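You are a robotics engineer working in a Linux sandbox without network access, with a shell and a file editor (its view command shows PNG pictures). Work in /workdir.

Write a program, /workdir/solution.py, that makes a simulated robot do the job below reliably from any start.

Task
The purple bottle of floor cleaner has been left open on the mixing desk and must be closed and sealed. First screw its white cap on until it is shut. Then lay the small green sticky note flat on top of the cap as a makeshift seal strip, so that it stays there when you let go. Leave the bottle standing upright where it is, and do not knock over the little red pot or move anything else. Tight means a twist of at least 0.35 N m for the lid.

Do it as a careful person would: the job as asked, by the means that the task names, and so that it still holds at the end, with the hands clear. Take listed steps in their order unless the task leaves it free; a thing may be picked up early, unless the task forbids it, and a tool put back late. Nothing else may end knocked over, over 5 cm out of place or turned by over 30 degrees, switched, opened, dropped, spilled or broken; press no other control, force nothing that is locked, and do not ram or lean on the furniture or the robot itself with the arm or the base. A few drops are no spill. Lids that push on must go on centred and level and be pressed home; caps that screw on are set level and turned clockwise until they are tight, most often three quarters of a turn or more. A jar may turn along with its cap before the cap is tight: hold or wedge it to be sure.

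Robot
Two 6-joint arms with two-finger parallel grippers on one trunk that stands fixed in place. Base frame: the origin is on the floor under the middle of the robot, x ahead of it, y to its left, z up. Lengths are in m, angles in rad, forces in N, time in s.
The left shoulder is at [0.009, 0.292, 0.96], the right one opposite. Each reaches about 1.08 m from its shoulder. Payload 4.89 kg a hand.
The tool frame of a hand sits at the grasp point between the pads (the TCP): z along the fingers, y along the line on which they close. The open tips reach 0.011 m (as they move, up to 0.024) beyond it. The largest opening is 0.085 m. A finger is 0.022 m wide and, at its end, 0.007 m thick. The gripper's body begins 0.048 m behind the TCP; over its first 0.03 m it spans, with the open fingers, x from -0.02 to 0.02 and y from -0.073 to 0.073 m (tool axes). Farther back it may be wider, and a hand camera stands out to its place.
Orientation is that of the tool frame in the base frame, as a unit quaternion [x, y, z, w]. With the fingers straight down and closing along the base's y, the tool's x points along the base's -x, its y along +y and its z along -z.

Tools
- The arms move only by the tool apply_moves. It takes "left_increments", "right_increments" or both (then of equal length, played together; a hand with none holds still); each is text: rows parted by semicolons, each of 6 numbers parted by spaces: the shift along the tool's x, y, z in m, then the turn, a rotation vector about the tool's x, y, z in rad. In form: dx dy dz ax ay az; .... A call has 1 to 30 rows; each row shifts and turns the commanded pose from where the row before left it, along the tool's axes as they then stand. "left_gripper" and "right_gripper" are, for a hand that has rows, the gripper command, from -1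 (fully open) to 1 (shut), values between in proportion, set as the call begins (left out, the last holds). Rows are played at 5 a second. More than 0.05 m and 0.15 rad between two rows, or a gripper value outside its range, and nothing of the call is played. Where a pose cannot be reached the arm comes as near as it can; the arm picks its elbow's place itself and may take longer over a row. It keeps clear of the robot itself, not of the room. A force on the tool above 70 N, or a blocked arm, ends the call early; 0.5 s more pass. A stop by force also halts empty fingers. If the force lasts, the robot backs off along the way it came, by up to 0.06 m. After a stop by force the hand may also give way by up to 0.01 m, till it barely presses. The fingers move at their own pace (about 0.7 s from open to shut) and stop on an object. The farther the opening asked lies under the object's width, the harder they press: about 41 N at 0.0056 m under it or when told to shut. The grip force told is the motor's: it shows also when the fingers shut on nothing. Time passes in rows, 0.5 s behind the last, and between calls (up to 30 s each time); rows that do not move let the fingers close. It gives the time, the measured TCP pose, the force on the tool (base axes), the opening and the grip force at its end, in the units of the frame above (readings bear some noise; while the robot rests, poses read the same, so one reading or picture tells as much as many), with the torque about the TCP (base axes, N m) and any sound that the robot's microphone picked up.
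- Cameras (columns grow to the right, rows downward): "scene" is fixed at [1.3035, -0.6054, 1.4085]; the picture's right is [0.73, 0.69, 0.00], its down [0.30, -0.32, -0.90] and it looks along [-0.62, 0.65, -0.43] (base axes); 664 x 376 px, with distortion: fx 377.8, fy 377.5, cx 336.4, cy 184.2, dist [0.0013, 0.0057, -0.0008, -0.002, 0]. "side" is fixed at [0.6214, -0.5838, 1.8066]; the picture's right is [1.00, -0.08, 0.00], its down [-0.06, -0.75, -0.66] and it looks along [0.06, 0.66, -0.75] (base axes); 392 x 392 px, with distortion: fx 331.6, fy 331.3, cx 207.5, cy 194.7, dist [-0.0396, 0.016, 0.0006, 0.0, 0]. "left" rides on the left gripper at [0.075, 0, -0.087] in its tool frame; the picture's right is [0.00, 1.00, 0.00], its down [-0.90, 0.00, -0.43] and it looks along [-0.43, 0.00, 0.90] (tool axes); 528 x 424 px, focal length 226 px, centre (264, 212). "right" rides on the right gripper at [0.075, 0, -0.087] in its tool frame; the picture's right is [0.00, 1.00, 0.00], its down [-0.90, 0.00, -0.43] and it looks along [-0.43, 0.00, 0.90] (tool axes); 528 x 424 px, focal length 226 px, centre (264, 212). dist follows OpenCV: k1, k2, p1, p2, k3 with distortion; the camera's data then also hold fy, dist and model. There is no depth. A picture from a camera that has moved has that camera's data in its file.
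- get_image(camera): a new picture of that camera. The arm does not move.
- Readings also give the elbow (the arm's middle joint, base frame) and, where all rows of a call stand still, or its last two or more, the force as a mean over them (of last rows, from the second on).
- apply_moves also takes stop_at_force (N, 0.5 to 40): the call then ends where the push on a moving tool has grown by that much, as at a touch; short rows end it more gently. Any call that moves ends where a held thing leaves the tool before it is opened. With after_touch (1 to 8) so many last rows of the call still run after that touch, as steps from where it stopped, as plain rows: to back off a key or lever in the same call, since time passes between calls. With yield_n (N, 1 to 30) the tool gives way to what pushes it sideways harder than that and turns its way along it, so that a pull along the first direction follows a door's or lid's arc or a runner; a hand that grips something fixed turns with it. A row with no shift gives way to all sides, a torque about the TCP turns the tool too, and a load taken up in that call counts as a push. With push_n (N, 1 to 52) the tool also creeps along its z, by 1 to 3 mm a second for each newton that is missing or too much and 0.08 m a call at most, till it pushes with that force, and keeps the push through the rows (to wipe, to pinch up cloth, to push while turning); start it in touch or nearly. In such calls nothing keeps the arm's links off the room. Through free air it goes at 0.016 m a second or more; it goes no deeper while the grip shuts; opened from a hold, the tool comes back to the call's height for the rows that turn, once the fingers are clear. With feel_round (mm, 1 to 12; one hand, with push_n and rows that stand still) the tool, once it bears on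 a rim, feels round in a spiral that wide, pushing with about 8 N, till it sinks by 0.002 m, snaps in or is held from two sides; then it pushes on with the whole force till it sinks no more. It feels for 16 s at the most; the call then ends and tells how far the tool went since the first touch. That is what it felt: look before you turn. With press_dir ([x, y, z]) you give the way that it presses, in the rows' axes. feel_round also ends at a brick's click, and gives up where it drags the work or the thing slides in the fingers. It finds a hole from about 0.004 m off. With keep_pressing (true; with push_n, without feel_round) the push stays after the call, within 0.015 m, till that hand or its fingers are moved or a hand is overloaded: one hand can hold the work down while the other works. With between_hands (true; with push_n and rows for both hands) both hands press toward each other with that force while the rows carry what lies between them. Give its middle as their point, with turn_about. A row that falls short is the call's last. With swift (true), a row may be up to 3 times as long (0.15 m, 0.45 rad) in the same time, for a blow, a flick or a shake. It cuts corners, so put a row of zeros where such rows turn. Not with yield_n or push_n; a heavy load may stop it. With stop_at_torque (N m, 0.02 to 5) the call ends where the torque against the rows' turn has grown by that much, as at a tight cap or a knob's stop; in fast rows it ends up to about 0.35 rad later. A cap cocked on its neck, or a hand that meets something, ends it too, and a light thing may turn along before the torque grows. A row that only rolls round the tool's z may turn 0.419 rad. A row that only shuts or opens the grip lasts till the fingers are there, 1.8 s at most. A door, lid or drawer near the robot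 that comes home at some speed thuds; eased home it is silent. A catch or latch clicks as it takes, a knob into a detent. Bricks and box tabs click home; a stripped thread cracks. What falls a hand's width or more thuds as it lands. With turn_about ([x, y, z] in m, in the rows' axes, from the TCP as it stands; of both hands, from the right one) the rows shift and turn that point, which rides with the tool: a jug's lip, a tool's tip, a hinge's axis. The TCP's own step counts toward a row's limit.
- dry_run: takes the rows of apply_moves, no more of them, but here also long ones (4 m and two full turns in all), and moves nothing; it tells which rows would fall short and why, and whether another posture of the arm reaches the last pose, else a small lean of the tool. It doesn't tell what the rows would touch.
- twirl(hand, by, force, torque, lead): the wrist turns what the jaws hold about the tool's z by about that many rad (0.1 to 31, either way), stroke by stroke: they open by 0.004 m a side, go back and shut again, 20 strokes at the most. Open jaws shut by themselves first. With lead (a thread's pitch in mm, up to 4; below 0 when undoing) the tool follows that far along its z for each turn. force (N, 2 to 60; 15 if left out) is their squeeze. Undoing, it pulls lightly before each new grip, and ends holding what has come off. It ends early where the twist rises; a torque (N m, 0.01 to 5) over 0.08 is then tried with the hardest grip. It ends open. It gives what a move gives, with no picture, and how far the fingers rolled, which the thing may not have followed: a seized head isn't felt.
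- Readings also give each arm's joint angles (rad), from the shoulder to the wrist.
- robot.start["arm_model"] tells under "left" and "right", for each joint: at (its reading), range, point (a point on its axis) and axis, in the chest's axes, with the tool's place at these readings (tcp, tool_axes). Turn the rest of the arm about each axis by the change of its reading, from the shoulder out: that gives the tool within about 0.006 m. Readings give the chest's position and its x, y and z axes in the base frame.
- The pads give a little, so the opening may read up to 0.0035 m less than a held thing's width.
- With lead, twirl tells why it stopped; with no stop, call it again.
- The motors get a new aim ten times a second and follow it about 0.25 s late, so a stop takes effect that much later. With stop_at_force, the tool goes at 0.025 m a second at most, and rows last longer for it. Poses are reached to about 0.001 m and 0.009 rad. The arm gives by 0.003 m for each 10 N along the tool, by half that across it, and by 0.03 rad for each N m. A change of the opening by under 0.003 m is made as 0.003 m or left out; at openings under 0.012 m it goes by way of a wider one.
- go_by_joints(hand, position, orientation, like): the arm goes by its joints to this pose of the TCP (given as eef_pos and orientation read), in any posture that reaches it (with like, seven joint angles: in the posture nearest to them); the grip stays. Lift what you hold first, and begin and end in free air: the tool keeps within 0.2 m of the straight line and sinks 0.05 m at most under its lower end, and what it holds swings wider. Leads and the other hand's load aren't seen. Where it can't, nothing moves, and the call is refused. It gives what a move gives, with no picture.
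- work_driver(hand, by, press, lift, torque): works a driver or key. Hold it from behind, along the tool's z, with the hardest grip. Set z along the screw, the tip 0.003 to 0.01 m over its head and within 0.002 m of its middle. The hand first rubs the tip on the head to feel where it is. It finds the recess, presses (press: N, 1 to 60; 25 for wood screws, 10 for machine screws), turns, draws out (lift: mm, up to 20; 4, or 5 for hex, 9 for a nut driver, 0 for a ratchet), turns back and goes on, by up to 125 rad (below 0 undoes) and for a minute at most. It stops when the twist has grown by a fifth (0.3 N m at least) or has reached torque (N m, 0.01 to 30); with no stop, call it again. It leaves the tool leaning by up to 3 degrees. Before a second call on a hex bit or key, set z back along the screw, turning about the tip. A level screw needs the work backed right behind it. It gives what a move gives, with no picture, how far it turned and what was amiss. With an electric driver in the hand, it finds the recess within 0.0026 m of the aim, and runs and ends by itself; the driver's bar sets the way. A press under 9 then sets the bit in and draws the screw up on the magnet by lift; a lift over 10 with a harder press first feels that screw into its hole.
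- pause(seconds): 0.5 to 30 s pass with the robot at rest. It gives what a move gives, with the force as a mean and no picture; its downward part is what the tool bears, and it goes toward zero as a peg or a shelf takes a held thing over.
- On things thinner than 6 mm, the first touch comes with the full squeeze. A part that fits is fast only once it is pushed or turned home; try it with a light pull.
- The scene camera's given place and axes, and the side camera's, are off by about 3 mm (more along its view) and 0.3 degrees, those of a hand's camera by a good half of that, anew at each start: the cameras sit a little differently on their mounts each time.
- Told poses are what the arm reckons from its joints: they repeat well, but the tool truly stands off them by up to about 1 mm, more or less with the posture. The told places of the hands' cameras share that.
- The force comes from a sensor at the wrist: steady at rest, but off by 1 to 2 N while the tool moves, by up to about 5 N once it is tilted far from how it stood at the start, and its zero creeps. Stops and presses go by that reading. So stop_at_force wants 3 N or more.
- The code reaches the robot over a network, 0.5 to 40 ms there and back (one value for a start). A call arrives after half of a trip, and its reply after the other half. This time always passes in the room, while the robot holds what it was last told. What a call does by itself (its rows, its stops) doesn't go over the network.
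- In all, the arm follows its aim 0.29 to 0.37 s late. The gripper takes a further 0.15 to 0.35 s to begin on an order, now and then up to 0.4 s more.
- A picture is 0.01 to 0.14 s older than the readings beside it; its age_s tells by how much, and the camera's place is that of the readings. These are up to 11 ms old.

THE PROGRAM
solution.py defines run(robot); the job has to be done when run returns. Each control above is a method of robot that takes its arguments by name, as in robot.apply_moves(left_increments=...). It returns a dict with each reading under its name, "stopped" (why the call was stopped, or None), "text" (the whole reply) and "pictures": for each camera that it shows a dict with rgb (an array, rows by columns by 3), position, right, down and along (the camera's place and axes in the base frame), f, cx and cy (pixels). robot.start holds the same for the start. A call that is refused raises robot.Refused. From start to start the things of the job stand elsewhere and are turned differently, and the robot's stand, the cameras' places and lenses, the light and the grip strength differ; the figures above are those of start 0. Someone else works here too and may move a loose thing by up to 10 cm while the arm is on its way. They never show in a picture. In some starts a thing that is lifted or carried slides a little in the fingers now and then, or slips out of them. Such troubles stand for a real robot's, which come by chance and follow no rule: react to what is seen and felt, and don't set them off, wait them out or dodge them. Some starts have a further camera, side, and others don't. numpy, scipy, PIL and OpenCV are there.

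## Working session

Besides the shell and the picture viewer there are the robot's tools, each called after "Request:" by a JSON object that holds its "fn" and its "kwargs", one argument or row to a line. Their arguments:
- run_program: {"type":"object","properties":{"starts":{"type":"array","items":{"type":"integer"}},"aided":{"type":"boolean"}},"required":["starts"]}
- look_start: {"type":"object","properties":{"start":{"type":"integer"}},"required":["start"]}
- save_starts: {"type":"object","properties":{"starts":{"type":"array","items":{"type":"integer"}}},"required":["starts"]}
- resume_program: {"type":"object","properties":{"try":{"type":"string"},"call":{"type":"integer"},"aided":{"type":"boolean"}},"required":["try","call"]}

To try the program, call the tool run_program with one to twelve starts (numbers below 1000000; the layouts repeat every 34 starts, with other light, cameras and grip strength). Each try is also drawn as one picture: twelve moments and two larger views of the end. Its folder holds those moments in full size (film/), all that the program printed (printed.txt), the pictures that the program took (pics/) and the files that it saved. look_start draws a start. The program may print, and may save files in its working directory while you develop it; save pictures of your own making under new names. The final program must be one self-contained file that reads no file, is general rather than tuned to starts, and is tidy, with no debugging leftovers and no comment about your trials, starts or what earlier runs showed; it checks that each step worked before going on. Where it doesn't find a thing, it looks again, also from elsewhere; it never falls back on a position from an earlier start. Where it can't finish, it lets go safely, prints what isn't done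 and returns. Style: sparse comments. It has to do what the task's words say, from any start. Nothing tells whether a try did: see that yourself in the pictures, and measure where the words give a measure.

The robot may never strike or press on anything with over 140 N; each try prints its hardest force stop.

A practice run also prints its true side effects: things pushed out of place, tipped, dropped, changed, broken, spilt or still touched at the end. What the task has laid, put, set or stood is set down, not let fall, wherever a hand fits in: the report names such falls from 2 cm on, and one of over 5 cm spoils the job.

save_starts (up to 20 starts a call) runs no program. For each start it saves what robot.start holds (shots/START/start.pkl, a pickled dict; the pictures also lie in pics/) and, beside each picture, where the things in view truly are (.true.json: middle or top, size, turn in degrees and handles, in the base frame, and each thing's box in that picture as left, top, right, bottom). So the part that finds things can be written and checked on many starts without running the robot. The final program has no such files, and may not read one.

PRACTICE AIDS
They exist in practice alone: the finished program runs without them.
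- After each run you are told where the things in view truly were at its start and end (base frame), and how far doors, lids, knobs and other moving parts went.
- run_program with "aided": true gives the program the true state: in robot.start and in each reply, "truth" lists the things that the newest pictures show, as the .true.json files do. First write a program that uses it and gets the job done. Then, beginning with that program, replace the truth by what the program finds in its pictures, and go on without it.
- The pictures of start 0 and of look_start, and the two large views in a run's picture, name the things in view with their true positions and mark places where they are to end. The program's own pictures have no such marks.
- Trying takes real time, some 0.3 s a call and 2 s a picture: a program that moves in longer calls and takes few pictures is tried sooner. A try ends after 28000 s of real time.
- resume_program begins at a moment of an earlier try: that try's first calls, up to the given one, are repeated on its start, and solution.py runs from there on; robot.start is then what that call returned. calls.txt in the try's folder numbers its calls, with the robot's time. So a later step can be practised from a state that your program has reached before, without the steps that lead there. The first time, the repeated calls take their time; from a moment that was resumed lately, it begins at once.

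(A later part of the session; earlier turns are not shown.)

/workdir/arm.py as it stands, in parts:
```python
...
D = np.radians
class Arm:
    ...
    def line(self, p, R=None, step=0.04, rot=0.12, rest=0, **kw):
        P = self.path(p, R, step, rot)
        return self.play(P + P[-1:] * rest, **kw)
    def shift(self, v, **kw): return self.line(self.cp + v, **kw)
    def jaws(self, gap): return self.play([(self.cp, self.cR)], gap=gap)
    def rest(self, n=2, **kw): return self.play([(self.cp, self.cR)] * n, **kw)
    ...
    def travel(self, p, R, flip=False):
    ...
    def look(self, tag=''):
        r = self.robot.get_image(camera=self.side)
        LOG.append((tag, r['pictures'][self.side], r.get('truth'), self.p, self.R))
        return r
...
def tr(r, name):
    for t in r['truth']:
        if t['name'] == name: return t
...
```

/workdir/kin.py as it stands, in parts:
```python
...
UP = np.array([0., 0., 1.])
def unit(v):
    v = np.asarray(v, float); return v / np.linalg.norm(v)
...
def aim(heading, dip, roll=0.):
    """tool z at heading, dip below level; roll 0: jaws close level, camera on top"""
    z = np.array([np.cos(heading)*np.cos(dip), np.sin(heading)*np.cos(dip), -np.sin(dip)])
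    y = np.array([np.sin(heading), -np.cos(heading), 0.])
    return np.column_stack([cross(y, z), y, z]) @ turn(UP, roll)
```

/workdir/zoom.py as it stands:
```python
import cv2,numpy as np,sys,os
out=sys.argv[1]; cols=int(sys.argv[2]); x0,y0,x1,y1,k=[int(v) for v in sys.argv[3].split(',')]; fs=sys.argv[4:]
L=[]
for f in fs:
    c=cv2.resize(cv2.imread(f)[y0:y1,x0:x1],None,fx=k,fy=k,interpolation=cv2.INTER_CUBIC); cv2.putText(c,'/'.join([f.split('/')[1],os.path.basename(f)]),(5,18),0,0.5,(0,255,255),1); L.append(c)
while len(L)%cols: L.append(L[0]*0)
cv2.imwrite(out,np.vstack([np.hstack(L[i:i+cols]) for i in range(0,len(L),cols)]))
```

Request:
{"fn": "run_program", "kwargs": {
  "starts": [0,28,30],
  "aided": true
}}

```text
start 0: the program ran to its end; ended at 131 s after 35 calls; force stops 0; side effects: floor cleaner is still touched; picture: runs/017_start0/film.png
truly, at the start (base frame, m): cleaner bottle middle [0.987, 0.063, 0.968], turned 92.0 degrees; sticky note middle [0.806, 0.113, 0.894], turned -45.0 degrees; lid middle [1.032, -0.141, 0.853], turned -45.0 degrees
truly, at the end (base frame, m): cleaner bottle middle [0.988, 0.061, 0.968], turned 102.0 degrees; sticky note middle [0.806, 0.113, 0.894], turned -45.0 degrees; lid middle [1.032, -0.141, 0.853], turned -45.0 degrees; controller record button middle [1.016, 0.216, 0.956], slid to -0.0 (shut 0.0, open 0.003); controller play button middle [0.996, 0.236, 0.956], slid to -0.0 (shut 0.0, open 0.003); controller stop button middle [0.976, 0.255, 0.956], slid to -0.0 (shut 0.0, open 0.003); keypad talk button middle [1.124, 0.146, 0.902], slid to -0.0 (shut 0.0, open 0.003); jog wheel middle [1.025, 0.269, 0.986], turned to 0.0 degrees (shut 0.0, open 270.0); keypad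 lamp button middle [1.107, 0.134, 0.875], slid to -0.0 (shut 0.0, open 0.003); keypad dim button middle [1.142, 0.12, 0.902], slid to -0.0 (shut 0.0, open 0.003); keypad cue button middle [1.125, 0.108, 0.875], slid to -0.0 (shut 0.0, open 0.003); controller rewind button middle [0.956, 0.275, 0.956], slid to -0.0 (shut 0.0, open 0.003); keypad mono button middle [1.161, 0.094, 0.902], slid to -0.0 (shut 0.0, open 0.003); keypad slate button middle [1.144, 0.082, 0.875], slid to -0.0 (shut 0.0, open 0.003); controller bounce button middle [1.074, 0.279, 1.007], slid to -0.0 (shut 0.0, open 0.003); keypad sub button middle [1.179, 0.068, 0.902], slid to -0.0 (shut 0.0, open 0.003)
truly, parts that move: controller stop button slides from 0 (shut) to 3 (open) mm: -0 at the start, -0 to -0 on the way, -0 at the end; controller play button slides from 0 (shut) to 3 (open) mm: -0 at the start, -0 to -0 on the way, -0 at the end; controller rewind button slides from 0 (shut) to 3 (open) mm: -0 at the start, -0 to -0 on the way, -0 at the end; controller record button slides from 0 (shut) to 3 (open) mm: -0 at the start, -0 to -0 on the way, -0 at the end; jog wheel turns from 0 (shut) to 270 (open) degrees: 0 at the start, 0 to 0 on the way, 0 at the end; master fader slides from 0 (shut) to 85 (open) mm: 42.5 at the start, 42.5 to 42.5 on the way, 42.5 at the end; reverb fader slides from 0 (shut) to 85 (open) mm: 25.5 at the start, 25.5 to 25.5 on the way, 25.5 at the end; controller loop button slides from 0 (shut) to 3 (open) mm: -0 at the start, -0 to -0 on the way, -0 at the end
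theta 58.94397669264441
shut 11.8 d [-1.9 -1.4  4.1] F [-0.5 -0.6  5.1] gap 0.064 39.9 [0.988, 0.062] 96.0 0
set 13.8 d [-2.3 -1.1  5.7] F [0.2 0.1 1.5] gap 0.0644 0.0 [0.988, 0.061] 100.0 0
press 16.6 d [-3.5 -0.9 -0.7] F [ 1.2  0.  17.5] gap 0.0664 18.8 [0.988, 0.061] 100.0 0
wait 45.9 d [-3.9 -0.6 -0.9] F [ 0.2  0.2 24.2] gap 0.0664 18.0 [0.988, 0.061] 101.0 0
wait 74.4 d [-3.9 -0.6 -1. ] F [-0.1  0.4 24.1] gap 0.0664 17.0 [0.988, 0.061] 101.0 0
wait 102.8 d [-3.9 -0.6 -1. ] F [-0.2  0.4 24. ] gap 0.0659 17.1 [0.988, 0.061] 101.0 0
wait 131.3 d [-3.9 -0.5 -1.1] F [-0.2  0.3 23.8] gap 0.0659 17.1 [0.988, 0.061] 102.0 0

start 28: the program ran to its end; ended at 130 s after 35 calls; force stops 0; side effects: floor cleaner is still touched; picture: runs/017_start28/film.png
truly, at the start (base frame, m): cleaner bottle middle [0.832, -0.004, 0.968], turned -45.0 degrees; sticky note middle [0.771, 0.078, 0.894], turned -45.0 degrees; lid middle [0.997, -0.177, 0.853], turned -45.0 degrees
truly, at the end (base frame, m): cleaner bottle middle [0.832, -0.003, 0.968], turned -45.0 degrees; sticky note middle [0.771, 0.078, 0.894], turned -45.0 degrees; lid middle [0.997, -0.177, 0.853], turned -45.0 degrees; earplug pot middle [0.771, 0.078, 0.869], turned -45.0 degrees; controller record button middle [0.98, 0.18, 0.956], slid to -0.0 (shut 0.0, open 0.003); controller play button middle [0.96, 0.2, 0.956], slid to -0.0 (shut 0.0, open 0.003); controller stop button middle [0.941, 0.22, 0.956], slid to -0.0 (shut 0.0, open 0.003); controller rewind button middle [0.921, 0.239, 0.956], slid to -0.0 (shut 0.0, open 0.003); jog wheel middle [0.99, 0.233, 0.986], turned to 0.0 degrees (shut 0.0, open 270.0); master fader middle [0.899, 0.273, 0.965], slid to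 0.0422 (shut 0.0, open 0.085); reverb fader middle [0.869, 0.282, 0.956], slid to 0.0252 (shut 0.0, open 0.085); keypad lamp button middle [1.072, 0.098, 0.875], slid to -0.0 (shut 0.0, open 0.003); keypad talk button middle [1.089, 0.11, 0.902], slid to -0.0 (shut 0.0, open 0.003); keypad cue button middle [1.09, 0.072, 0.875], slid to -0.0 (shut 0.0, open 0.003); desk up button middle [0.866, -0.209, 0.797], slid to -0.0 (shut 0.0, open 0.003); backing fader middle [0.856, 0.308, 0.961], slid to 0.0354 (shut 0.0, open 0.085)
truly, parts that move: reverb fader slides from 0 (shut) to 85 (open) mm: 25.5 at the start, 25.2 to 25.5 on the way, 25.2 at the end; master fader slides from 0 (shut) to 85 (open) mm: 42.5 at the start, 42.2 to 42.5 on the way, 42.2 at the end; controller rewind button slides from 0 (shut) to 3 (open) mm: -0 at the start, -0 to -0 on the way, -0 at the end; backing fader slides from 0 (shut) to 85 (open) mm: 35.7 at the start, 35.4 to 35.7 on the way, 35.4 at the end; controller stop button slides from 0 (shut) to 3 (open) mm: -0 at the start, -0 to -0 on the way, -0 at the end; vocal fader slides from 0 (shut) to 85 (open) mm: 42.5 at the start, 42.5 to 42.5 on the way, 42.5 at the end; controller play button slides from 0 (shut) to 3 (open) mm: -0 at the start, -0 to -0 on the way, -0 at the end; pad fader slides from 0 (shut) to 85 (open) mm: 38.2 at the start, 38.2 to 38.2 on the way, 38.2 at the end
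theta 8.225976523743768
shut 11.6 d [-0.3  0.  -0.5] F [-0.1 -0.3 -0.1] gap 0.0516 23.8 [0.832, -0.003] -45.0 0
set 13.2 d [-0.3  0.  -0.5] F [ 0.  -0.2 -0.1] gap 0.0525 0.1 [0.832, -0.004] -45.0 0
press 15.9 d [-0.2  0.2 -9.2] F [ 1.5 -1.  15.2] gap 0.0551 22.6 [0.832, -0.003] -45.0 0
wait 44.4 d [-0.3  0.4 -9.3] F [ 0.8 -0.6 20.4] gap 0.0551 22.2 [0.832, -0.003] -45.0 0
wait 72.9 d [-0.3  0.4 -9.3] F [ 0.6 -0.4 20.3] gap 0.0551 22.5 [0.832, -0.003] -45.0 0
wait 101.3 d [-0.4  0.5 -9.3] F [ 0.4 -0.1 20.4] gap 0.0551 22.0 [0.832, -0.003] -45.0 0
wait 129.8 d [-0.4  0.5 -9.3] F [ 0.3 -0.  20.4] gap 0.0551 22.3 [0.832, -0.003] -45.0 0

start 30: the program ran to its end; ended at 128 s after 35 calls; force stops 0; side effects: floor cleaner is still touched; picture: runs/017_start30/film.png
truly, at the start (base frame, m): cleaner bottle middle [0.889, -0.109, 0.968], turned 22.0 degrees; sticky note middle [0.771, 0.078, 0.894], turned -45.0 degrees; lid middle [0.997, -0.176, 0.853], turned -45.0 degrees; computer keyboard middle [0.607, 0.258, 0.851], turned -45.0 degrees
truly, at the end (base frame, m): cleaner bottle middle [0.886, -0.108, 0.968], turned 21.0 degrees; sticky note middle [0.77, 0.078, 0.894], turned -45.0 degrees; lid middle [0.997, -0.176, 0.853], turned -45.0 degrees; desk down button middle [0.884, -0.227, 0.797], slid to -0.0 (shut 0.0, open 0.003); earplug pot middle [0.77, 0.078, 0.869], turned -45.0 degrees; desk sit button middle [0.902, -0.246, 0.797], slid to -0.0 (shut 0.0, open 0.003); desk stand button middle [0.921, -0.264, 0.797], slid to -0.0 (shut 0.0, open 0.003); controller record button middle [0.98, 0.18, 0.956], slid to -0.0 (shut 0.0, open 0.003); keypad slate button middle [1.108, 0.046, 0.875], slid to -0.0 (shut 0.0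, open 0.003); keypad cue button middle [1.09, 0.073, 0.875], slid to -0.0 (shut 0.0, open 0.003); keypad mute button middle [1.127, 0.02, 0.875], slid to -0.0 (shut 0.0, open 0.003); keypad mono button middle [1.125, 0.058, 0.902], slid to -0.0 (shut 0.0, open 0.003); keypad lamp button middle [1.072, 0.099, 0.875], slid to -0.0 (shut 0.0, open 0.003); keypad dim button middle [1.107, 0.085, 0.902], slid to -0.0 (shut 0.0, open 0.003); keypad sub button middle [1.144, 0.032, 0.902], slid to -0.0 (shut 0.0, open 0.003); controller play button middle [0.96, 0.2, 0.956], slid to -0.0 (shut 0.0, open 0.003)
truly, parts that move: controller record button slides from 0 (shut) to 3 (open) mm: -0 at the start, -0 to -0 on the way, -0 at the end; controller play button slides from 0 (shut) to 3 (open) mm: -0 at the start, -0 to -0 on the way, -0 at the end; controller stop button slides from 0 (shut) to 3 (open) mm: -0 at the start, -0 to -0 on the way, -0 at the end; controller rewind button slides from 0 (shut) to 3 (open) mm: -0 at the start, -0 to -0 on the way, -0 at the end; jog wheel turns from 0 (shut) to 270 (open) degrees: 0 at the start, 0 to 0 on the way, 0 at the end; master fader slides from 0 (shut) to 85 (open) mm: 42.5 at the start, 42.5 to 42.5 on the way, 42.5 at the end; reverb fader slides from 0 (shut) to 85 (open) mm: 25.5 at the start, 25.5 to 25.5 on the way, 25.5 at the end; backing fader slides from 0 (shut) to 85 (open) mm: 35.7 at the start, 35.7 to 35.7 on the way, 35.7 at the end
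theta -62.537247889251695
shut 10.9 d [-0.5 -0.3  4.5] F [ 0.8 -0.8  5.2] gap 0.0657 22.1 [0.889, -0.109] 21.0 0
set 13.6 d [-0.5 -0.6  7. ] F [ 0.7 -0.8  3.9] gap 0.0657 0.0 [0.889, -0.109] 21.0 0
press 16.2 d [-0.7 -0.1  1.6] F [ 3.1 -1.8 16.8] gap 0.0688 20.8 [0.888, -0.109] 21.0 0
wait 44.3 d [-1.3 -0.6  1.6] F [ 2.4 -1.9 21.2] gap 0.0688 20.4 [0.887, -0.109] 21.0 0
wait 72.3 d [-1.7 -0.5  1.6] F [ 0.9 -1.5 20.9] gap 0.0688 20.9 [0.887, -0.109] 21.0 0
wait 100.3 d [-1.9 -0.4  1.5] F [ 0.5 -1.2 20.6] gap 0.0688 20.8 [0.887, -0.109] 21.0 0
wait 128.3 d [-2.  -0.4  1.5] F [ 0.3 -1.  20.5] gap 0.0688 20.5 [0.886, -0.108] 21.0 0
```

```bash
cd /workdir; cat > e9.py <<'EOF'
def run(robot):
    L = Arm(robot, 'left')
    t = tr(robot.start, 'sticky note'); n = np.array(t['centre']); yaw = t['yaw']
    key = int(round(tr(robot.start, 'cleaner bottle')['centre'][0] * 1000))
    dip, dz, back = {987: (20, 0, 0), 805: (26, 0, 0), 923: (20, 0, 0.4)}[key]
    nm = ('sticky note', 'earplug pot')
    def st(tag):
        r = robot.get_image(camera='left')
        o = [t and (((np.array(t['centre']) - n) * 1000).round().tolist(), t['yaw'], t['tilt']) for t in [tr(r, k) for k in nm]]
        print(tag, 'F', (L.F - F0).round(1), 'gap', L.gap, o)
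    h = D(yaw + 35); R = aim(h, D(dip), -np.pi / 2); z = R[:, 2]; u = unit(np.r_[z[:2], 0])
    p = n - 0.0175 * u + UP * dz / 1000 - 0.024 * z
    L.travel(p - 0.15 * u + UP * 0.3, R, True)
    L.line(p - 0.08 * z + UP * 0.02, R, gap=0.02); L.look()
    L.line(p - 0.03 * u); L.look(); L.line(p, step=0.005, rest=2); F0 = L.F; st('at')
    L.jaws(0); L.rest(); st('shut')
    for k in range(9):
        L.shift((UP - back * u) * 0.0015, rest=2); st('up %.1f' % (1.5 * k + 1.5))
    L.shift(UP * 0.02, rest=2); st('high')
EOF
cat kin.py arm.py e9.py > solution.py
```

```text
(no output)
```

Request:
{"fn": "run_program", "kwargs": {
  "starts": [0,4,31],
  "aided": true
}}

```text
start 0: the program ran to its end; ended at 26 s after 30 calls; force stops 0; side effects: kick note is still touched; picture: runs/018_start0/film.png
truly, at the start (base frame, m): cleaner bottle middle [0.987, 0.063, 0.968], turned 92.0 degrees; sticky note middle [0.806, 0.113, 0.894], turned -45.0 degrees; lid middle [1.032, -0.141, 0.853], turned -45.0 degrees
truly, at the end (base frame, m): cleaner bottle middle [0.987, 0.063, 0.968], turned 92.0 degrees; sticky note middle [0.805, 0.115, 0.921], turned -45.0 degrees; lid middle [1.032, -0.141, 0.853], turned -45.0 degrees; earplug pot middle [0.797, 0.116, 0.898], turned -46.0 degrees; desk mat middle [0.703, 0.261, 0.842], turned -45.0 degrees; computer keyboard middle [0.643, 0.294, 0.851], turned -45.0 degrees; reverb fader middle [0.904, 0.318, 0.956], slid to 0.0255 (shut 0.0, open 0.085); controller rewind button middle [0.956, 0.275, 0.956], slid to -0.0 (shut 0.0, open 0.003); controller stop button middle [0.976, 0.255, 0.956], slid to -0.0 (shut 0.0, open 0.003); master fader middle [0.934, 0.309, 0.965], slid to 0.0425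 (shut 0.0, open 0.085); backing fader middle [0.891, 0.344, 0.961], slid to 0.0357 (shut 0.0, open 0.085); controller play button middle [0.996, 0.235, 0.956], slid to -0.0 (shut 0.0, open 0.003); controller record button middle [1.016, 0.216, 0.956], slid to -0.0 (shut 0.0, open 0.003); vocal fader middle [0.876, 0.367, 0.965], slid to 0.0425 (shut 0.0, open 0.085); standing desk middle [0.798, 0.359, 0.798], slid to -0.0 (shut 0.0, open 0.3); pad fader middle [0.854, 0.384, 0.963], slid to 0.0382 (shut 0.0, open 0.085)
truly, parts that move: keys fader slides from 0 (shut) to 85 (open) mm: 32.3 at the start, 32.3 to 32.3 on the way, 32.3 at the end; pad fader slides from 0 (shut) to 85 (open) mm: 38.2 at the start, 38.2 to 38.2 on the way, 38.2 at the end; guitar fader slides from 0 (shut) to 85 (open) mm: 34 at the start, 34 to 34 on the way, 34 at the end; backing fader slides from 0 (shut) to 85 (open) mm: 35.7 at the start, 35.7 to 35.7 on the way, 35.7 at the end; vocal fader slides from 0 (shut) to 85 (open) mm: 42.5 at the start, 42.5 to 42.5 on the way, 42.5 at the end; reverb fader slides from 0 (shut) to 85 (open) mm: 25.5 at the start, 25.5 to 25.5 on the way, 25.5 at the end; bass fader slides from 0 (shut) to 85 (open) mm: 42.5 at the start, 42.5 to 42.5 on the way, 42.5 at the end; room fader slides from 0 (shut) to 85 (open) mm: 35.7 at the start, 35.7 to 35.7 on the way, 35.7 at the end
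by joints left
at F [0. 0. 0.] gap 0.0204 [([0.0, 0.0, 0.0], -45.0, 0), ([0.0, 0.0, -25.0], -45.0, 0)]
shut F [0.2 1.1 7.6] gap 0.0008 [([1.0, 2.0, 3.0], -42.0, 9), ([0.0, 0.0, -24.0], -43.0, 4)]
up 1.5 F [1.1 1.9 4.6] gap 0.0008 [([1.0, 1.0, 3.0], -42.0, 9), ([0.0, -1.0, -24.0], -43.0, 4)]
up 3.0 F [0.8 1.6 3. ] gap 0.0004 [([0.0, 2.0, 3.0], -42.0, 10), ([-1.0, -1.0, -24.0], -43.0, 6)]
up 4.5 F [0.4 0.9 1.7] gap 0.0004 [([0.0, 2.0, 4.0], -42.0, 11), ([-2.0, -2.0, -23.0], -43.0, 9)]
up 6.0 F [0.  0.1 0. ] gap 0.0004 [([0.0, 2.0, 4.0], -43.0, 11), ([-4.0, -1.0, -23.0], -43.0, 11)]
up 7.5 F [-0.1 -0.1 -0.2] gap 0.0004 [([-1.0, 2.0, 2.0], -45.0, 18), ([-9.0, 2.0, -22.0], -46.0, 18)]
up 9.0 F [-0.1  0.   0. ] gap 0.0004 [([-1.0, 2.0, 3.0], -45.0, 20), ([-10.0, 3.0, -21.0], -46.0, 20)]
up 10.5 F [ 0.   0.1 -0.1] gap 0.0004 [([-1.0, 2.0, 5.0], -45.0, 20), ([-10.0, 3.0, -19.0], -46.0, 20)]
up 12.0 F [ 0.  -0.1 -0.2] gap 0.0004 [([-1.0, 2.0, 6.0], -45.0, 20), ([-10.0, 3.0, -18.0], -46.0, 20)]
up 13.5 F [-0.1  0.1 -0.4] gap 0.0004 [([-1.0, 2.0, 8.0], -45.0, 20), ([-10.0, 3.0, -16.0], -46.0, 20)]
high F [-0.1  0.1  0.1] gap 0.0004 [([-1.0, 2.0, 27.0], -45.0, 20), ([-9.0, 3.0, 4.0], -46.0, 20)]

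start 4: the program ran to its end; ended at 26 s after 30 calls; force stops 0; side effects: kick note is still touched; picture: runs/018_start4/film.png
truly, at the start (base frame, m): cleaner bottle middle [0.805, 0.083, 0.968], turned -6.0 degrees; sticky note middle [0.7, 0.148, 0.894], turned -45.0 degrees; lid middle [0.926, -0.106, 0.853], turned -45.0 degrees
truly, at the end (base frame, m): cleaner bottle middle [0.805, 0.083, 0.968], turned -6.0 degrees; sticky note middle [0.698, 0.15, 0.92], turned -43.0 degrees; lid middle [0.926, -0.106, 0.853], turned -45.0 degrees; earplug pot middle [0.688, 0.151, 0.896], turned -43.0 degrees; desk mat middle [0.597, 0.296, 0.842], turned -45.0 degrees; computer keyboard middle [0.537, 0.329, 0.851], turned -45.0 degrees; reverb fader middle [0.799, 0.353, 0.956], slid to 0.0255 (shut 0.0, open 0.085); controller rewind button middle [0.85, 0.31, 0.956], slid to -0.0 (shut 0.0, open 0.003); controller stop button middle [0.87, 0.29, 0.956], slid to -0.0 (shut 0.0, open 0.003); master fader middle [0.828, 0.344, 0.965], slid to 0.0425 (shut 0.0, open 0.085); controller play button middle [0.89, 0.27, 0.956], slid to -0.0 (shut 0.0, open 0.003); backing fader middle [0.785, 0.379, 0.961], slid to 0.0357 (shut 0.0, open 0.085); controller record button middle [0.91, 0.251, 0.956], slid to -0.0 (shut 0.0, open 0.003); vocal fader middle [0.77, 0.402, 0.965], slid to 0.0425 (shut 0.0, open 0.085); standing desk middle [0.693, 0.394, 0.798], slid to -0.0 (shut 0.0, open 0.3); pad fader middle [0.748, 0.419, 0.963], slid to 0.0382 (shut 0.0, open 0.085)
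truly, parts that move: keys fader slides from 0 (shut) to 85 (open) mm: 32.3 at the start, 32.3 to 32.3 on the way, 32.3 at the end; pad fader slides from 0 (shut) to 85 (open) mm: 38.2 at the start, 38.2 to 38.2 on the way, 38.2 at the end; backing fader slides from 0 (shut) to 85 (open) mm: 35.7 at the start, 35.7 to 35.7 on the way, 35.7 at the end; guitar fader slides from 0 (shut) to 85 (open) mm: 34 at the start, 34 to 34 on the way, 34 at the end; vocal fader slides from 0 (shut) to 85 (open) mm: 42.5 at the start, 42.5 to 42.5 on the way, 42.5 at the end; reverb fader slides from 0 (shut) to 85 (open) mm: 25.5 at the start, 25.5 to 25.5 on the way, 25.5 at the end; bass fader slides from 0 (shut) to 85 (open) mm: 42.5 at the start, 42.5 to 42.5 on the way, 42.5 at the end; room fader slides from 0 (shut) to 85 (open) mm: 35.7 at the start, 35.7 to 35.7 on the way, 35.7 at the end
by joints left
at F [0. 0. 0.] gap 0.0196 [([0.0, 0.0, 0.0], -45.0, 0), ([0.0, 0.0, -25.0], -45.0, 0)]
shut F [0.1 1.3 5.3] gap 0.002 [([2.0, 2.0, 2.0], -41.0, 6), ([1.0, 0.0, -24.0], -41.0, 6)]
up 1.5 F [0.3 0.7 5.7] gap 0.0012 [([1.0, 2.0, 3.0], -39.0, 10), ([0.0, -1.0, -24.0], -40.0, 6)]
up 3.0 F [0.7 1.  5.4] gap 0.0008 [([2.0, 3.0, 3.0], -38.0, 11), ([1.0, -1.0, -24.0], -39.0, 8)]
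up 4.5 F [1.2 1.3 3.2] gap 0.0008 [([1.0, 2.0, 4.0], -37.0, 12), ([0.0, -2.0, -24.0], -38.0, 8)]
up 6.0 F [1.1 0.6 1.5] gap 0.0004 [([1.0, 3.0, 4.0], -37.0, 13), ([-1.0, -2.0, -23.0], -38.0, 10)]
up 7.5 F [ 0.4 -0.4 -0.4] gap 0.0004 [([1.0, 2.0, 4.0], -37.0, 13), ([-3.0, -3.0, -23.0], -38.0, 13)]
up 9.0 F [ 0.2 -0.4 -0.3] gap 0.0004 [([0.0, 2.0, 4.0], -39.0, 14), ([-6.0, -1.0, -22.0], -40.0, 14)]
up 10.5 F [ 0.4  0.  -0.4] gap 0.0004 [([-1.0, 2.0, 3.0], -43.0, 23), ([-11.0, 3.0, -21.0], -43.0, 23)]
up 12.0 F [ 0.1  0.2 -0.4] gap 0.0004 [([-2.0, 2.0, 4.0], -43.0, 23), ([-12.0, 3.0, -20.0], -43.0, 23)]
up 13.5 F [ 0.3  0.  -0.7] gap 0.0004 [([-2.0, 2.0, 6.0], -43.0, 23), ([-12.0, 3.0, -18.0], -43.0, 23)]
high F [ 0.2  0.3 -0.7] gap 0.0004 [([-2.0, 2.0, 26.0], -43.0, 23), ([-12.0, 3.0, 2.0], -43.0, 23)]

start 31: the program ran to its end; ended at 25 s after 30 calls; force stops 0; side effects: kick note is still touched; picture: runs/018_start31/film.png
truly, at the start (base frame, m): cleaner bottle middle [0.923, 0.063, 0.968], turned -149.0 degrees; sticky note middle [0.7, 0.148, 0.894], turned -45.0 degrees; lid middle [0.926, -0.106, 0.853], turned -45.0 degrees; computer keyboard middle [0.537, 0.329, 0.851], turned -45.0 degrees
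truly, at the end (base frame, m): cleaner bottle middle [0.923, 0.063, 0.968], turned -149.0 degrees; sticky note middle [0.693, 0.149, 0.922], turned -44.0 degrees; lid middle [0.926, -0.106, 0.853], turned -45.0 degrees; earplug pot middle [0.683, 0.147, 0.869], turned -43.0 degrees; desk mat middle [0.597, 0.296, 0.842], turned -45.0 degrees; computer keyboard middle [0.537, 0.329, 0.851], turned -45.0 degrees; reverb fader middle [0.799, 0.353, 0.956], slid to 0.0255 (shut 0.0, open 0.085); controller rewind button middle [0.85, 0.31, 0.956], slid to -0.0 (shut 0.0, open 0.003); controller stop button middle [0.87, 0.29, 0.956], slid to -0.0 (shut 0.0, open 0.003); master fader middle [0.828, 0.344, 0.965], slid to 0.0425 (shut 0.0, open 0.085); backing fader middle [0.785, 0.379, 0.961], slid to 0.0357 (shut 0.0, open 0.085); controller play button middle [0.89, 0.27, 0.956], slid to -0.0 (shut 0.0, open 0.003); controller record button middle [0.91, 0.251, 0.956], slid to -0.0 (shut 0.0, open 0.003); vocal fader middle [0.77, 0.402, 0.965], slid to 0.0425 (shut 0.0, open 0.085); standing desk middle [0.693, 0.394, 0.798], slid to -0.0 (shut 0.0, open 0.3); pad fader middle [0.748, 0.419, 0.963], slid to 0.0382 (shut 0.0, open 0.085)
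truly, parts that move: keys fader slides from 0 (shut) to 85 (open) mm: 32.3 at the start, 32.3 to 32.3 on the way, 32.3 at the end; pad fader slides from 0 (shut) to 85 (open) mm: 38.2 at the start, 38.2 to 38.2 on the way, 38.2 at the end; guitar fader slides from 0 (shut) to 85 (open) mm: 34 at the start, 34 to 34 on the way, 34 at the end; backing fader slides from 0 (shut) to 85 (open) mm: 35.7 at the start, 35.7 to 35.7 on the way, 35.7 at the end; vocal fader slides from 0 (shut) to 85 (open) mm: 42.5 at the start, 42.5 to 42.5 on the way, 42.5 at the end; reverb fader slides from 0 (shut) to 85 (open) mm: 25.5 at the start, 25.5 to 25.5 on the way, 25.5 at the end; bass fader slides from 0 (shut) to 85 (open) mm: 42.5 at the start, 42.5 to 42.5 on the way, 42.5 at the end; room fader slides from 0 (shut) to 85 (open) mm: 35.7 at the start, 35.7 to 35.7 on the way, 35.7 at the end
by joints left
at F [0. 0. 0.] gap 0.02 [([0.0, 0.0, 0.0], -45.0, 0), ([0.0, 0.0, -25.0], -45.0, 0)]
shut F [0.4 1.4 6.5] gap 0.0008 [([1.0, 1.0, 3.0], -42.0, 8), ([0.0, 0.0, -24.0], -44.0, 4)]
up 1.5 F [1.1 1.8 3.9] gap 0.0008 [([1.0, 1.0, 3.0], -41.0, 9), ([0.0, -1.0, -24.0], -42.0, 5)]
up 3.0 F [0.6 1.2 2.4] gap 0.0004 [([-1.0, 2.0, 3.0], -41.0, 10), ([-2.0, -2.0, -24.0], -42.0, 8)]
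up 4.5 F [0.4 0.2 0.7] gap 0.0004 [([-2.0, 1.0, 3.0], -40.0, 12), ([-3.0, -4.0, -23.0], -41.0, 11)]
up 6.0 F [ 0.2  0.3 -0.4] gap 0.0004 [([-2.0, 1.0, 4.0], -41.0, 11), ([-6.0, -2.0, -23.0], -42.0, 11)]
up 7.5 F [-1.2  0.1  1.5] gap 0.0004 [([-4.0, 1.0, 3.0], -44.0, 19), ([-13.0, -1.0, -24.0], -43.0, 8)]
up 9.0 F [-0.4 -0.1 -0.2] gap 0.0004 [([-4.0, 1.0, 3.0], -44.0, 21), ([-17.0, -1.0, -25.0], -43.0, 0)]
up 10.5 F [-0.2 -0.6 -0.4] gap 0.0004 [([-5.0, 1.0, 4.0], -44.0, 21), ([-17.0, -1.0, -25.0], -43.0, 0)]
up 12.0 F [ 0.  -0.3 -0.4] gap 0.0004 [([-6.0, 1.0, 6.0], -44.0, 21), ([-17.0, -1.0, -25.0], -43.0, 0)]
up 13.5 F [ 0.2 -0.3 -0.2] gap 0.0004 [([-7.0, 1.0, 7.0], -44.0, 21), ([-17.0, -1.0, -25.0], -43.0, 0)]
high F [-0.5 -0.  -0.2] gap 0.0004 [([-7.0, 1.0, 28.0], -44.0, 21), ([-17.0, -1.0, -25.0], -43.0, 0)]
```

```bash
cd /workdir; ls runs/018_start31/pics | grep png | tr '\n' ' '; python zoom.py v/a.png 5 190,150,370,300,2 $(ls runs/018_start31/pics/0*_left.png | sed -n '4,13p') $(ls runs/018_start0/pics/0*_left.png | sed -n '4,13p')
```

```text
000_left.png 000_right.png 000_scene.png 000_side.png 004_left.png 006_left.png 008_left.png 012_left.png 014_left.png 016_left.png 018_left.png 021_left.png 023_left.png 025_left.png 027_left.png 030_left.png 032_left.png 034_left.png 
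```

View /workdir/v/a.png

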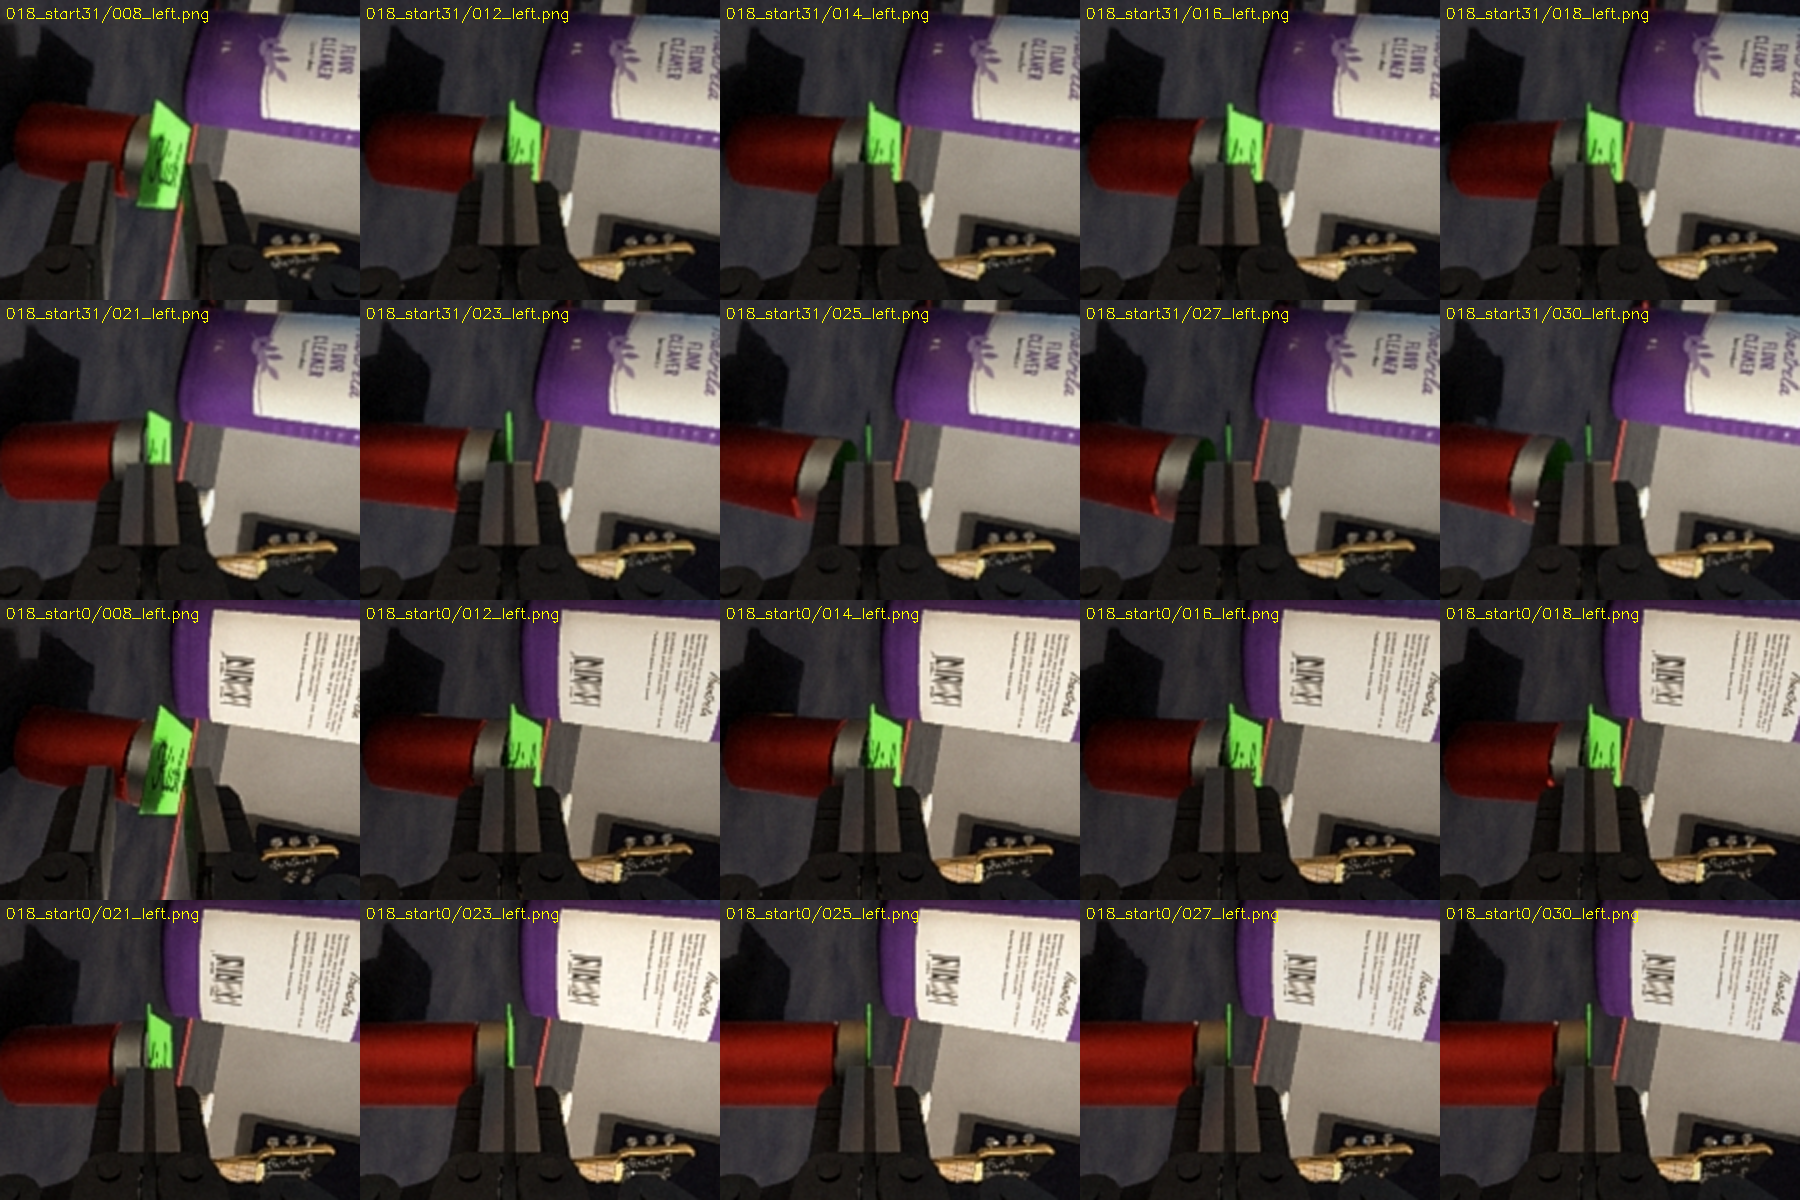

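```bash
cd /workdir; cat > e9.py <<'EOF'
def run(robot):
    L = Arm(robot, 'left')
    t = tr(robot.start, 'sticky note'); n = np.array(t['centre']); yaw = t['yaw']
    key = int(round(tr(robot.start, 'cleaner bottle')['centre'][0] * 1000))
    dip, dz, moves = {987: (20, 0, [(10, 0, 1), (0, 12, 1)]), 805: (20, 0, [(12, 4, 2), (0, 8, 1)]), 923: (20, 0, [(2, 0, 2)] * 6 + [(0, 3, 1)] * 4)}[key]
    nm = ('sticky note', 'earplug pot')
    def st(tag):
        r = robot.get_image(camera='left')
        o = [t and (((np.array(t['centre']) - n) * 1000).round().astype(int).tolist(), t['yaw'], t['tilt']) for t in [tr(r, k) for k in nm]]
        print(tag, 'F', (L.F - F0).round(1), 'gap', L.gap, o)
    h = D(yaw + 35); R = aim(h, D(dip), -np.pi / 2); z = R[:, 2]; u = unit(np.r_[z[:2], 0])
    p = n - 0.0175 * u + UP * dz / 1000 - 0.024 * z
    L.travel(p - 0.15 * u + UP * 0.3, R, True)
    L.line(p - 0.08 * z + UP * 0.02, R, gap=0.02)
    L.line(p - 0.03 * u); L.line(p, step=0.005, rest=2); F0 = L.F
    L.jaws(0); L.rest(); st('shut')
    for b, up, k in moves:
        v = (UP * up - b * u) / 1000
        L.shift(v, step=np.linalg.norm(v) / k + 1e-6, rest=2); st('%d %d' % (b, up))
    L.shift(UP * 0.02, rest=2); st('high')
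    robot.get_image(camera='right')
EOF
cat kin.py arm.py e9.py > solution.py
```

```text
(no output)
```

Request:
{"fn": "run_program", "kwargs": {
  "starts": [0,4,31],
  "aided": true
}}

```text
start 0: the program ran to its end; ended at 17 s after 14 calls; force stops 0; side effects: kick note is still touched; picture: runs/019_start0/film.png
truly, at the start (base frame, m): cleaner bottle middle [0.987, 0.063, 0.968], turned 92.0 degrees; sticky note middle [0.806, 0.113, 0.894], turned -45.0 degrees; lid middle [1.032, -0.141, 0.853], turned -45.0 degrees
truly, at the end (base frame, m): cleaner bottle middle [0.987, 0.063, 0.968], turned 92.0 degrees; sticky note middle [0.796, 0.116, 0.92], turned -45.0 degrees; lid middle [1.032, -0.141, 0.853], turned -45.0 degrees; earplug pot middle [0.802, 0.105, 0.869], turned -41.0 degrees; desk mat middle [0.703, 0.261, 0.842], turned -45.0 degrees; computer keyboard middle [0.643, 0.294, 0.851], turned -45.0 degrees; reverb fader middle [0.904, 0.318, 0.956], slid to 0.0255 (shut 0.0, open 0.085); controller rewind button middle [0.956, 0.275, 0.956], slid to -0.0 (shut 0.0, open 0.003); controller stop button middle [0.976, 0.255, 0.956], slid to -0.0 (shut 0.0, open 0.003); master fader middle [0.934, 0.309, 0.965], slid to 0.0425 (shut 0.0, open 0.085); backing fader middle [0.891, 0.344, 0.961], slid to 0.0357 (shut 0.0, open 0.085); controller play button middle [0.996, 0.235, 0.956], slid to -0.0 (shut 0.0, open 0.003); vocal fader middle [0.876, 0.367, 0.965], slid to 0.0425 (shut 0.0, open 0.085); controller record button middle [1.016, 0.216, 0.956], slid to -0.0 (shut 0.0, open 0.003); standing desk middle [0.798, 0.359, 0.798], slid to -0.0 (shut 0.0, open 0.3); pad fader middle [0.854, 0.384,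 0.963], slid to 0.0382 (shut 0.0, open 0.085)
truly, parts that move: keys fader slides from 0 (shut) to 85 (open) mm: 32.3 at the start, 32.3 to 32.3 on the way, 32.3 at the end; pad fader slides from 0 (shut) to 85 (open) mm: 38.2 at the start, 38.2 to 38.2 on the way, 38.2 at the end; guitar fader slides from 0 (shut) to 85 (open) mm: 34 at the start, 34 to 34 on the way, 34 at the end; backing fader slides from 0 (shut) to 85 (open) mm: 35.7 at the start, 35.7 to 35.7 on the way, 35.7 at the end; vocal fader slides from 0 (shut) to 85 (open) mm: 42.5 at the start, 42.5 to 42.5 on the way, 42.5 at the end; reverb fader slides from 0 (shut) to 85 (open) mm: 25.5 at the start, 25.5 to 25.5 on the way, 25.5 at the end; bass fader slides from 0 (shut) to 85 (open) mm: 42.5 at the start, 42.5 to 42.5 on the way, 42.5 at the end; room fader slides from 0 (shut) to 85 (open) mm: 35.7 at the start, 35.7 to 35.7 on the way, 35.7 at the end
by joints left
shut F [-0.   0.9  7.4] gap 0.0008 [([1, 1, 3], -42.0, 9), ([0, 0, -24], -43.0, 4)]
10 0 F [2.  2.8 6.3] gap 0.0008 [([-8, 5, 4], -40.0, 16), ([-5, 0, -23], -42.0, 12)]
0 12 F [-0.2  0.1 -0. ] gap 0.0004 [([-10, 3, 7], -44.0, 18), ([-4, -8, -25], -41.0, 0)]
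high F [-0.3 -0.1 -0.1] gap 0.0004 [([-10, 3, 26], -45.0, 21), ([-4, -8, -25], -41.0, 0)]

start 4: the program ran to its end; ended at 17 s after 14 calls; force stops 0; side effects: kick note is still touched; picture: runs/019_start4/film.png
truly, at the start (base frame, m): cleaner bottle middle [0.805, 0.083, 0.968], turned -6.0 degrees; sticky note middle [0.7, 0.148, 0.894], turned -45.0 degrees; lid middle [0.926, -0.106, 0.853], turned -45.0 degrees
truly, at the end (base frame, m): cleaner bottle middle [0.805, 0.083, 0.968], turned -6.0 degrees; sticky note middle [0.688, 0.152, 0.918], turned -44.0 degrees; lid middle [0.926, -0.106, 0.853], turned -45.0 degrees; earplug pot middle [0.7, 0.145, 0.869], turned -39.0 degrees; desk mat middle [0.597, 0.296, 0.842], turned -45.0 degrees; computer keyboard middle [0.537, 0.329, 0.851], turned -45.0 degrees; reverb fader middle [0.799, 0.353, 0.956], slid to 0.0255 (shut 0.0, open 0.085); controller rewind button middle [0.85, 0.31, 0.956], slid to -0.0 (shut 0.0, open 0.003); controller stop button middle [0.87, 0.29, 0.956], slid to -0.0 (shut 0.0, open 0.003); master fader middle [0.828, 0.344, 0.965], slid to 0.0425 (shut 0.0, open 0.085); backing fader middle [0.785, 0.379, 0.961], slid to 0.0357 (shut 0.0, open 0.085); controller play button middle [0.89, 0.27, 0.956], slid to -0.0 (shut 0.0, open 0.003); vocal fader middle [0.77, 0.402, 0.965], slid to 0.0425 (shut 0.0, open 0.085); standing desk middle [0.693, 0.394, 0.798], slid to -0.0 (shut 0.0, open 0.3); controller record button middle [0.91, 0.251, 0.956], slid to -0.0 (shut 0.0, open 0.003); pad fader middle [0.748, 0.419, 0.963], slid to 0.0382 (shut 0.0, open 0.085)
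truly, parts that move: keys fader slides from 0 (shut) to 85 (open) mm: 32.3 at the start, 32.3 to 32.3 on the way, 32.3 at the end; pad fader slides from 0 (shut) to 85 (open) mm: 38.2 at the start, 38.2 to 38.2 on the way, 38.2 at the end; guitar fader slides from 0 (shut) to 85 (open) mm: 34 at the start, 34 to 34 on the way, 34 at the end; backing fader slides from 0 (shut) to 85 (open) mm: 35.7 at the start, 35.7 to 35.7 on the way, 35.7 at the end; vocal fader slides from 0 (shut) to 85 (open) mm: 42.5 at the start, 42.5 to 42.5 on the way, 42.5 at the end; reverb fader slides from 0 (shut) to 85 (open) mm: 25.5 at the start, 25.5 to 25.5 on the way, 25.5 at the end; bass fader slides from 0 (shut) to 85 (open) mm: 42.5 at the start, 42.5 to 42.5 on the way, 42.5 at the end; room fader slides from 0 (shut) to 85 (open) mm: 35.7 at the start, 35.7 to 35.7 on the way, 35.7 at the end
by joints left
shut F [0.2 1.2 4.3] gap 0.0012 [([1, 1, 2], -42.0, 5), ([0, -1, -24], -42.0, 5)]
12 4 F [0.9 0.6 2.7] gap 0.0004 [([-11, 5, 6], -38.0, 19), ([-6, 0, -23], -40.0, 14)]
0 8 F [ 0.5  0.  -0.8] gap 0.0004 [([-12, 4, 7], -42.0, 15), ([0, -3, -25], -39.0, 0)]
high F [ 0.   0.2 -0.4] gap 0.0004 [([-12, 4, 24], -44.0, 21), ([0, -3, -25], -39.0, 0)]

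start 31: the program ran to its end; ended at 28 s after 30 calls; force stops 0; side effects: kick note is still touched; picture: runs/019_start31/film.png
truly, at the start (base frame, m): cleaner bottle middle [0.923, 0.063, 0.968], turned -149.0 degrees; sticky note middle [0.7, 0.148, 0.894], turned -45.0 degrees; lid middle [0.926, -0.106, 0.853], turned -45.0 degrees; computer keyboard middle [0.537, 0.329, 0.851], turned -45.0 degrees
truly, at the end (base frame, m): cleaner bottle middle [0.923, 0.063, 0.968], turned -149.0 degrees; sticky note middle [0.687, 0.151, 0.918], turned -47.0 degrees; lid middle [0.926, -0.106, 0.853], turned -45.0 degrees; earplug pot middle [0.683, 0.148, 0.889], turned -42.0 degrees; desk mat middle [0.597, 0.296, 0.842], turned -45.0 degrees; computer keyboard middle [0.537, 0.329, 0.851], turned -45.0 degrees; reverb fader middle [0.799, 0.353, 0.956], slid to 0.0255 (shut 0.0, open 0.085); controller rewind button middle [0.85, 0.31, 0.956], slid to -0.0 (shut 0.0, open 0.003); controller stop button middle [0.87, 0.29, 0.956], slid to -0.0 (shut 0.0, open 0.003); master fader middle [0.828, 0.344, 0.965], slid to 0.0425 (shut 0.0, open 0.085); backing fader middle [0.785, 0.379, 0.961], slid to 0.0357 (shut 0.0, open 0.085); controller play button middle [0.89, 0.27, 0.956], slid to -0.0 (shut 0.0, open 0.003); vocal fader middle [0.77, 0.402, 0.965], slid to 0.0425 (shut 0.0, open 0.085); standing desk middle [0.693, 0.394, 0.798], slid to -0.0 (shut 0.0, open 0.3); controller record button middle [0.91, 0.251, 0.956], slid to -0.0 (shut 0.0, open 0.003); pad fader middle [0.748, 0.419, 0.963], slid to 0.0382 (shut 0.0, open 0.085)
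truly, parts that move: keys fader slides from 0 (shut) to 85 (open) mm: 32.3 at the start, 32.3 to 32.3 on the way, 32.3 at the end; pad fader slides from 0 (shut) to 85 (open) mm: 38.2 at the start, 38.2 to 38.2 on the way, 38.2 at the end; guitar fader slides from 0 (shut) to 85 (open) mm: 34 at the start, 34 to 34 on the way, 34 at the end; backing fader slides from 0 (shut) to 85 (open) mm: 35.7 at the start, 35.7 to 35.7 on the way, 35.7 at the end; vocal fader slides from 0 (shut) to 85 (open) mm: 42.5 at the start, 42.5 to 42.5 on the way, 42.5 at the end; reverb fader slides from 0 (shut) to 85 (open) mm: 25.5 at the start, 25.5 to 25.5 on the way, 25.5 at the end; bass fader slides from 0 (shut) to 85 (open) mm: 42.5 at the start, 42.5 to 42.5 on the way, 42.5 at the end; room fader slides from 0 (shut) to 85 (open) mm: 35.7 at the start, 35.7 to 35.7 on the way, 35.7 at the end
by joints left
shut F [0.4 0.8 6.1] gap 0.0008 [([1, 2, 3], -42.0, 9), ([0, 0, -24], -43.0, 5)]
2 0 F [0.6 1.1 7.2] gap 0.0008 [([0, 2, 3], -42.0, 9), ([0, 0, -24], -43.0, 5)]
2 0 F [1.4 2.2 5.6] gap 0.0008 [([-2, 2, 3], -41.0, 10), ([-2, 0, -24], -42.0, 6)]
2 0 F [0.8 1.3 5.6] gap 0.0008 [([-3, 3, 3], -40.0, 12), ([-3, -1, -24], -41.0, 8)]
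2 0 F [1.1 1.4 5.2] gap 0.0008 [([-6, 3, 4], -39.0, 14), ([-4, -1, -23], -40.0, 10)]
2 0 F [0.4 1.  5.3] gap 0.0008 [([-7, 4, 4], -39.0, 16), ([-5, -2, -23], -40.0, 13)]
2 0 F [0.4 1.4 5.5] gap 0.0008 [([-10, 5, 5], -38.0, 18), ([-7, -2, -23], -39.0, 16)]
0 3 F [0.8 1.  2. ] gap 0.0004 [([-11, 4, 5], -37.0, 20), ([-7, -3, -22], -38.0, 17)]
0 3 F [ 0.4 -0.  -0.3] gap 0.0004 [([-11, 3, 5], -40.0, 10), ([-7, -6, -23], -38.0, 11)]
0 3 F [ 0.1 -0.1 -0.3] gap 0.0004 [([-11, 3, 6], -42.0, 16), ([-7, -7, -23], -38.0, 11)]
0 3 F [-0.1 -0.  -0.7] gap 0.0004 [([-12, 3, 8], -45.0, 28), ([-11, -4, -23], -39.0, 8)]
high F [-0.4 -0.  -0.6] gap 0.0004 [([-13, 3, 24], -48.0, 38), ([-17, 0, -5], -42.0, 15)]
```

```bash
cd /workdir; cat > e9.py <<'EOF'
def run(robot):
    L = Arm(robot, 'left'); A = Arm(robot, 'right')
    t = tr(robot.start, 'sticky note'); n = np.array(t['centre']); yaw = t['yaw']
    dip, dz, moves = 22, 2, [(0, 2, 2)] * 2 + [(2, 0, 2)] * 3 + [(1, 2, 2)] * 8
    nm = ('sticky note', 'earplug pot')
    R = aim(D(45), D(25), np.pi); v = unit(np.r_[R[:2, 2], 0])
    A.travel(n - 0.2 * v + UP * 0.2, R); A.line(n - 0.075 * v + UP * 0.037, R)
    h = D(yaw); R = aim(h, D(dip), -np.pi / 2); z = R[:, 2]; u = unit(np.r_[z[:2], 0]); M = np.array([u, v, UP])
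    def st(tag):
        r = robot.get_image(camera='right')
        o = [t and ((M @ (np.array(t['centre']) - n) * 1000).round().astype(int).tolist(), t['yaw'], t['tilt']) for t in [tr(r, k) for k in nm]]
        print(tag, 'F', (M @ (L.F - F0)).round(1), 'gap', L.gap, o)
    p = n - 0.0165 * u + UP * dz / 1000 - 0.024 * z
    L.travel(p - 0.15 * u + UP * 0.3, R, True)
    L.line(p - 0.08 * z + UP * 0.02, R, gap=0.02)
    L.line(p - 0.03 * u); L.line(p, step=0.005, rest=2); F0 = L.F; st('at')
    L.jaws(0); L.rest(); st('shut')
    for b, up, k in moves:
        w = (UP * up - b * u) / 1000
        L.shift(w, step=np.linalg.norm(w) / k + 1e-6, rest=2); st('%d %d' % (b, up))
    L.shift(UP * 0.01, rest=2); st('high')
EOF
cat kin.py arm.py e9.py > solution.py
```

```text
(no output)
```

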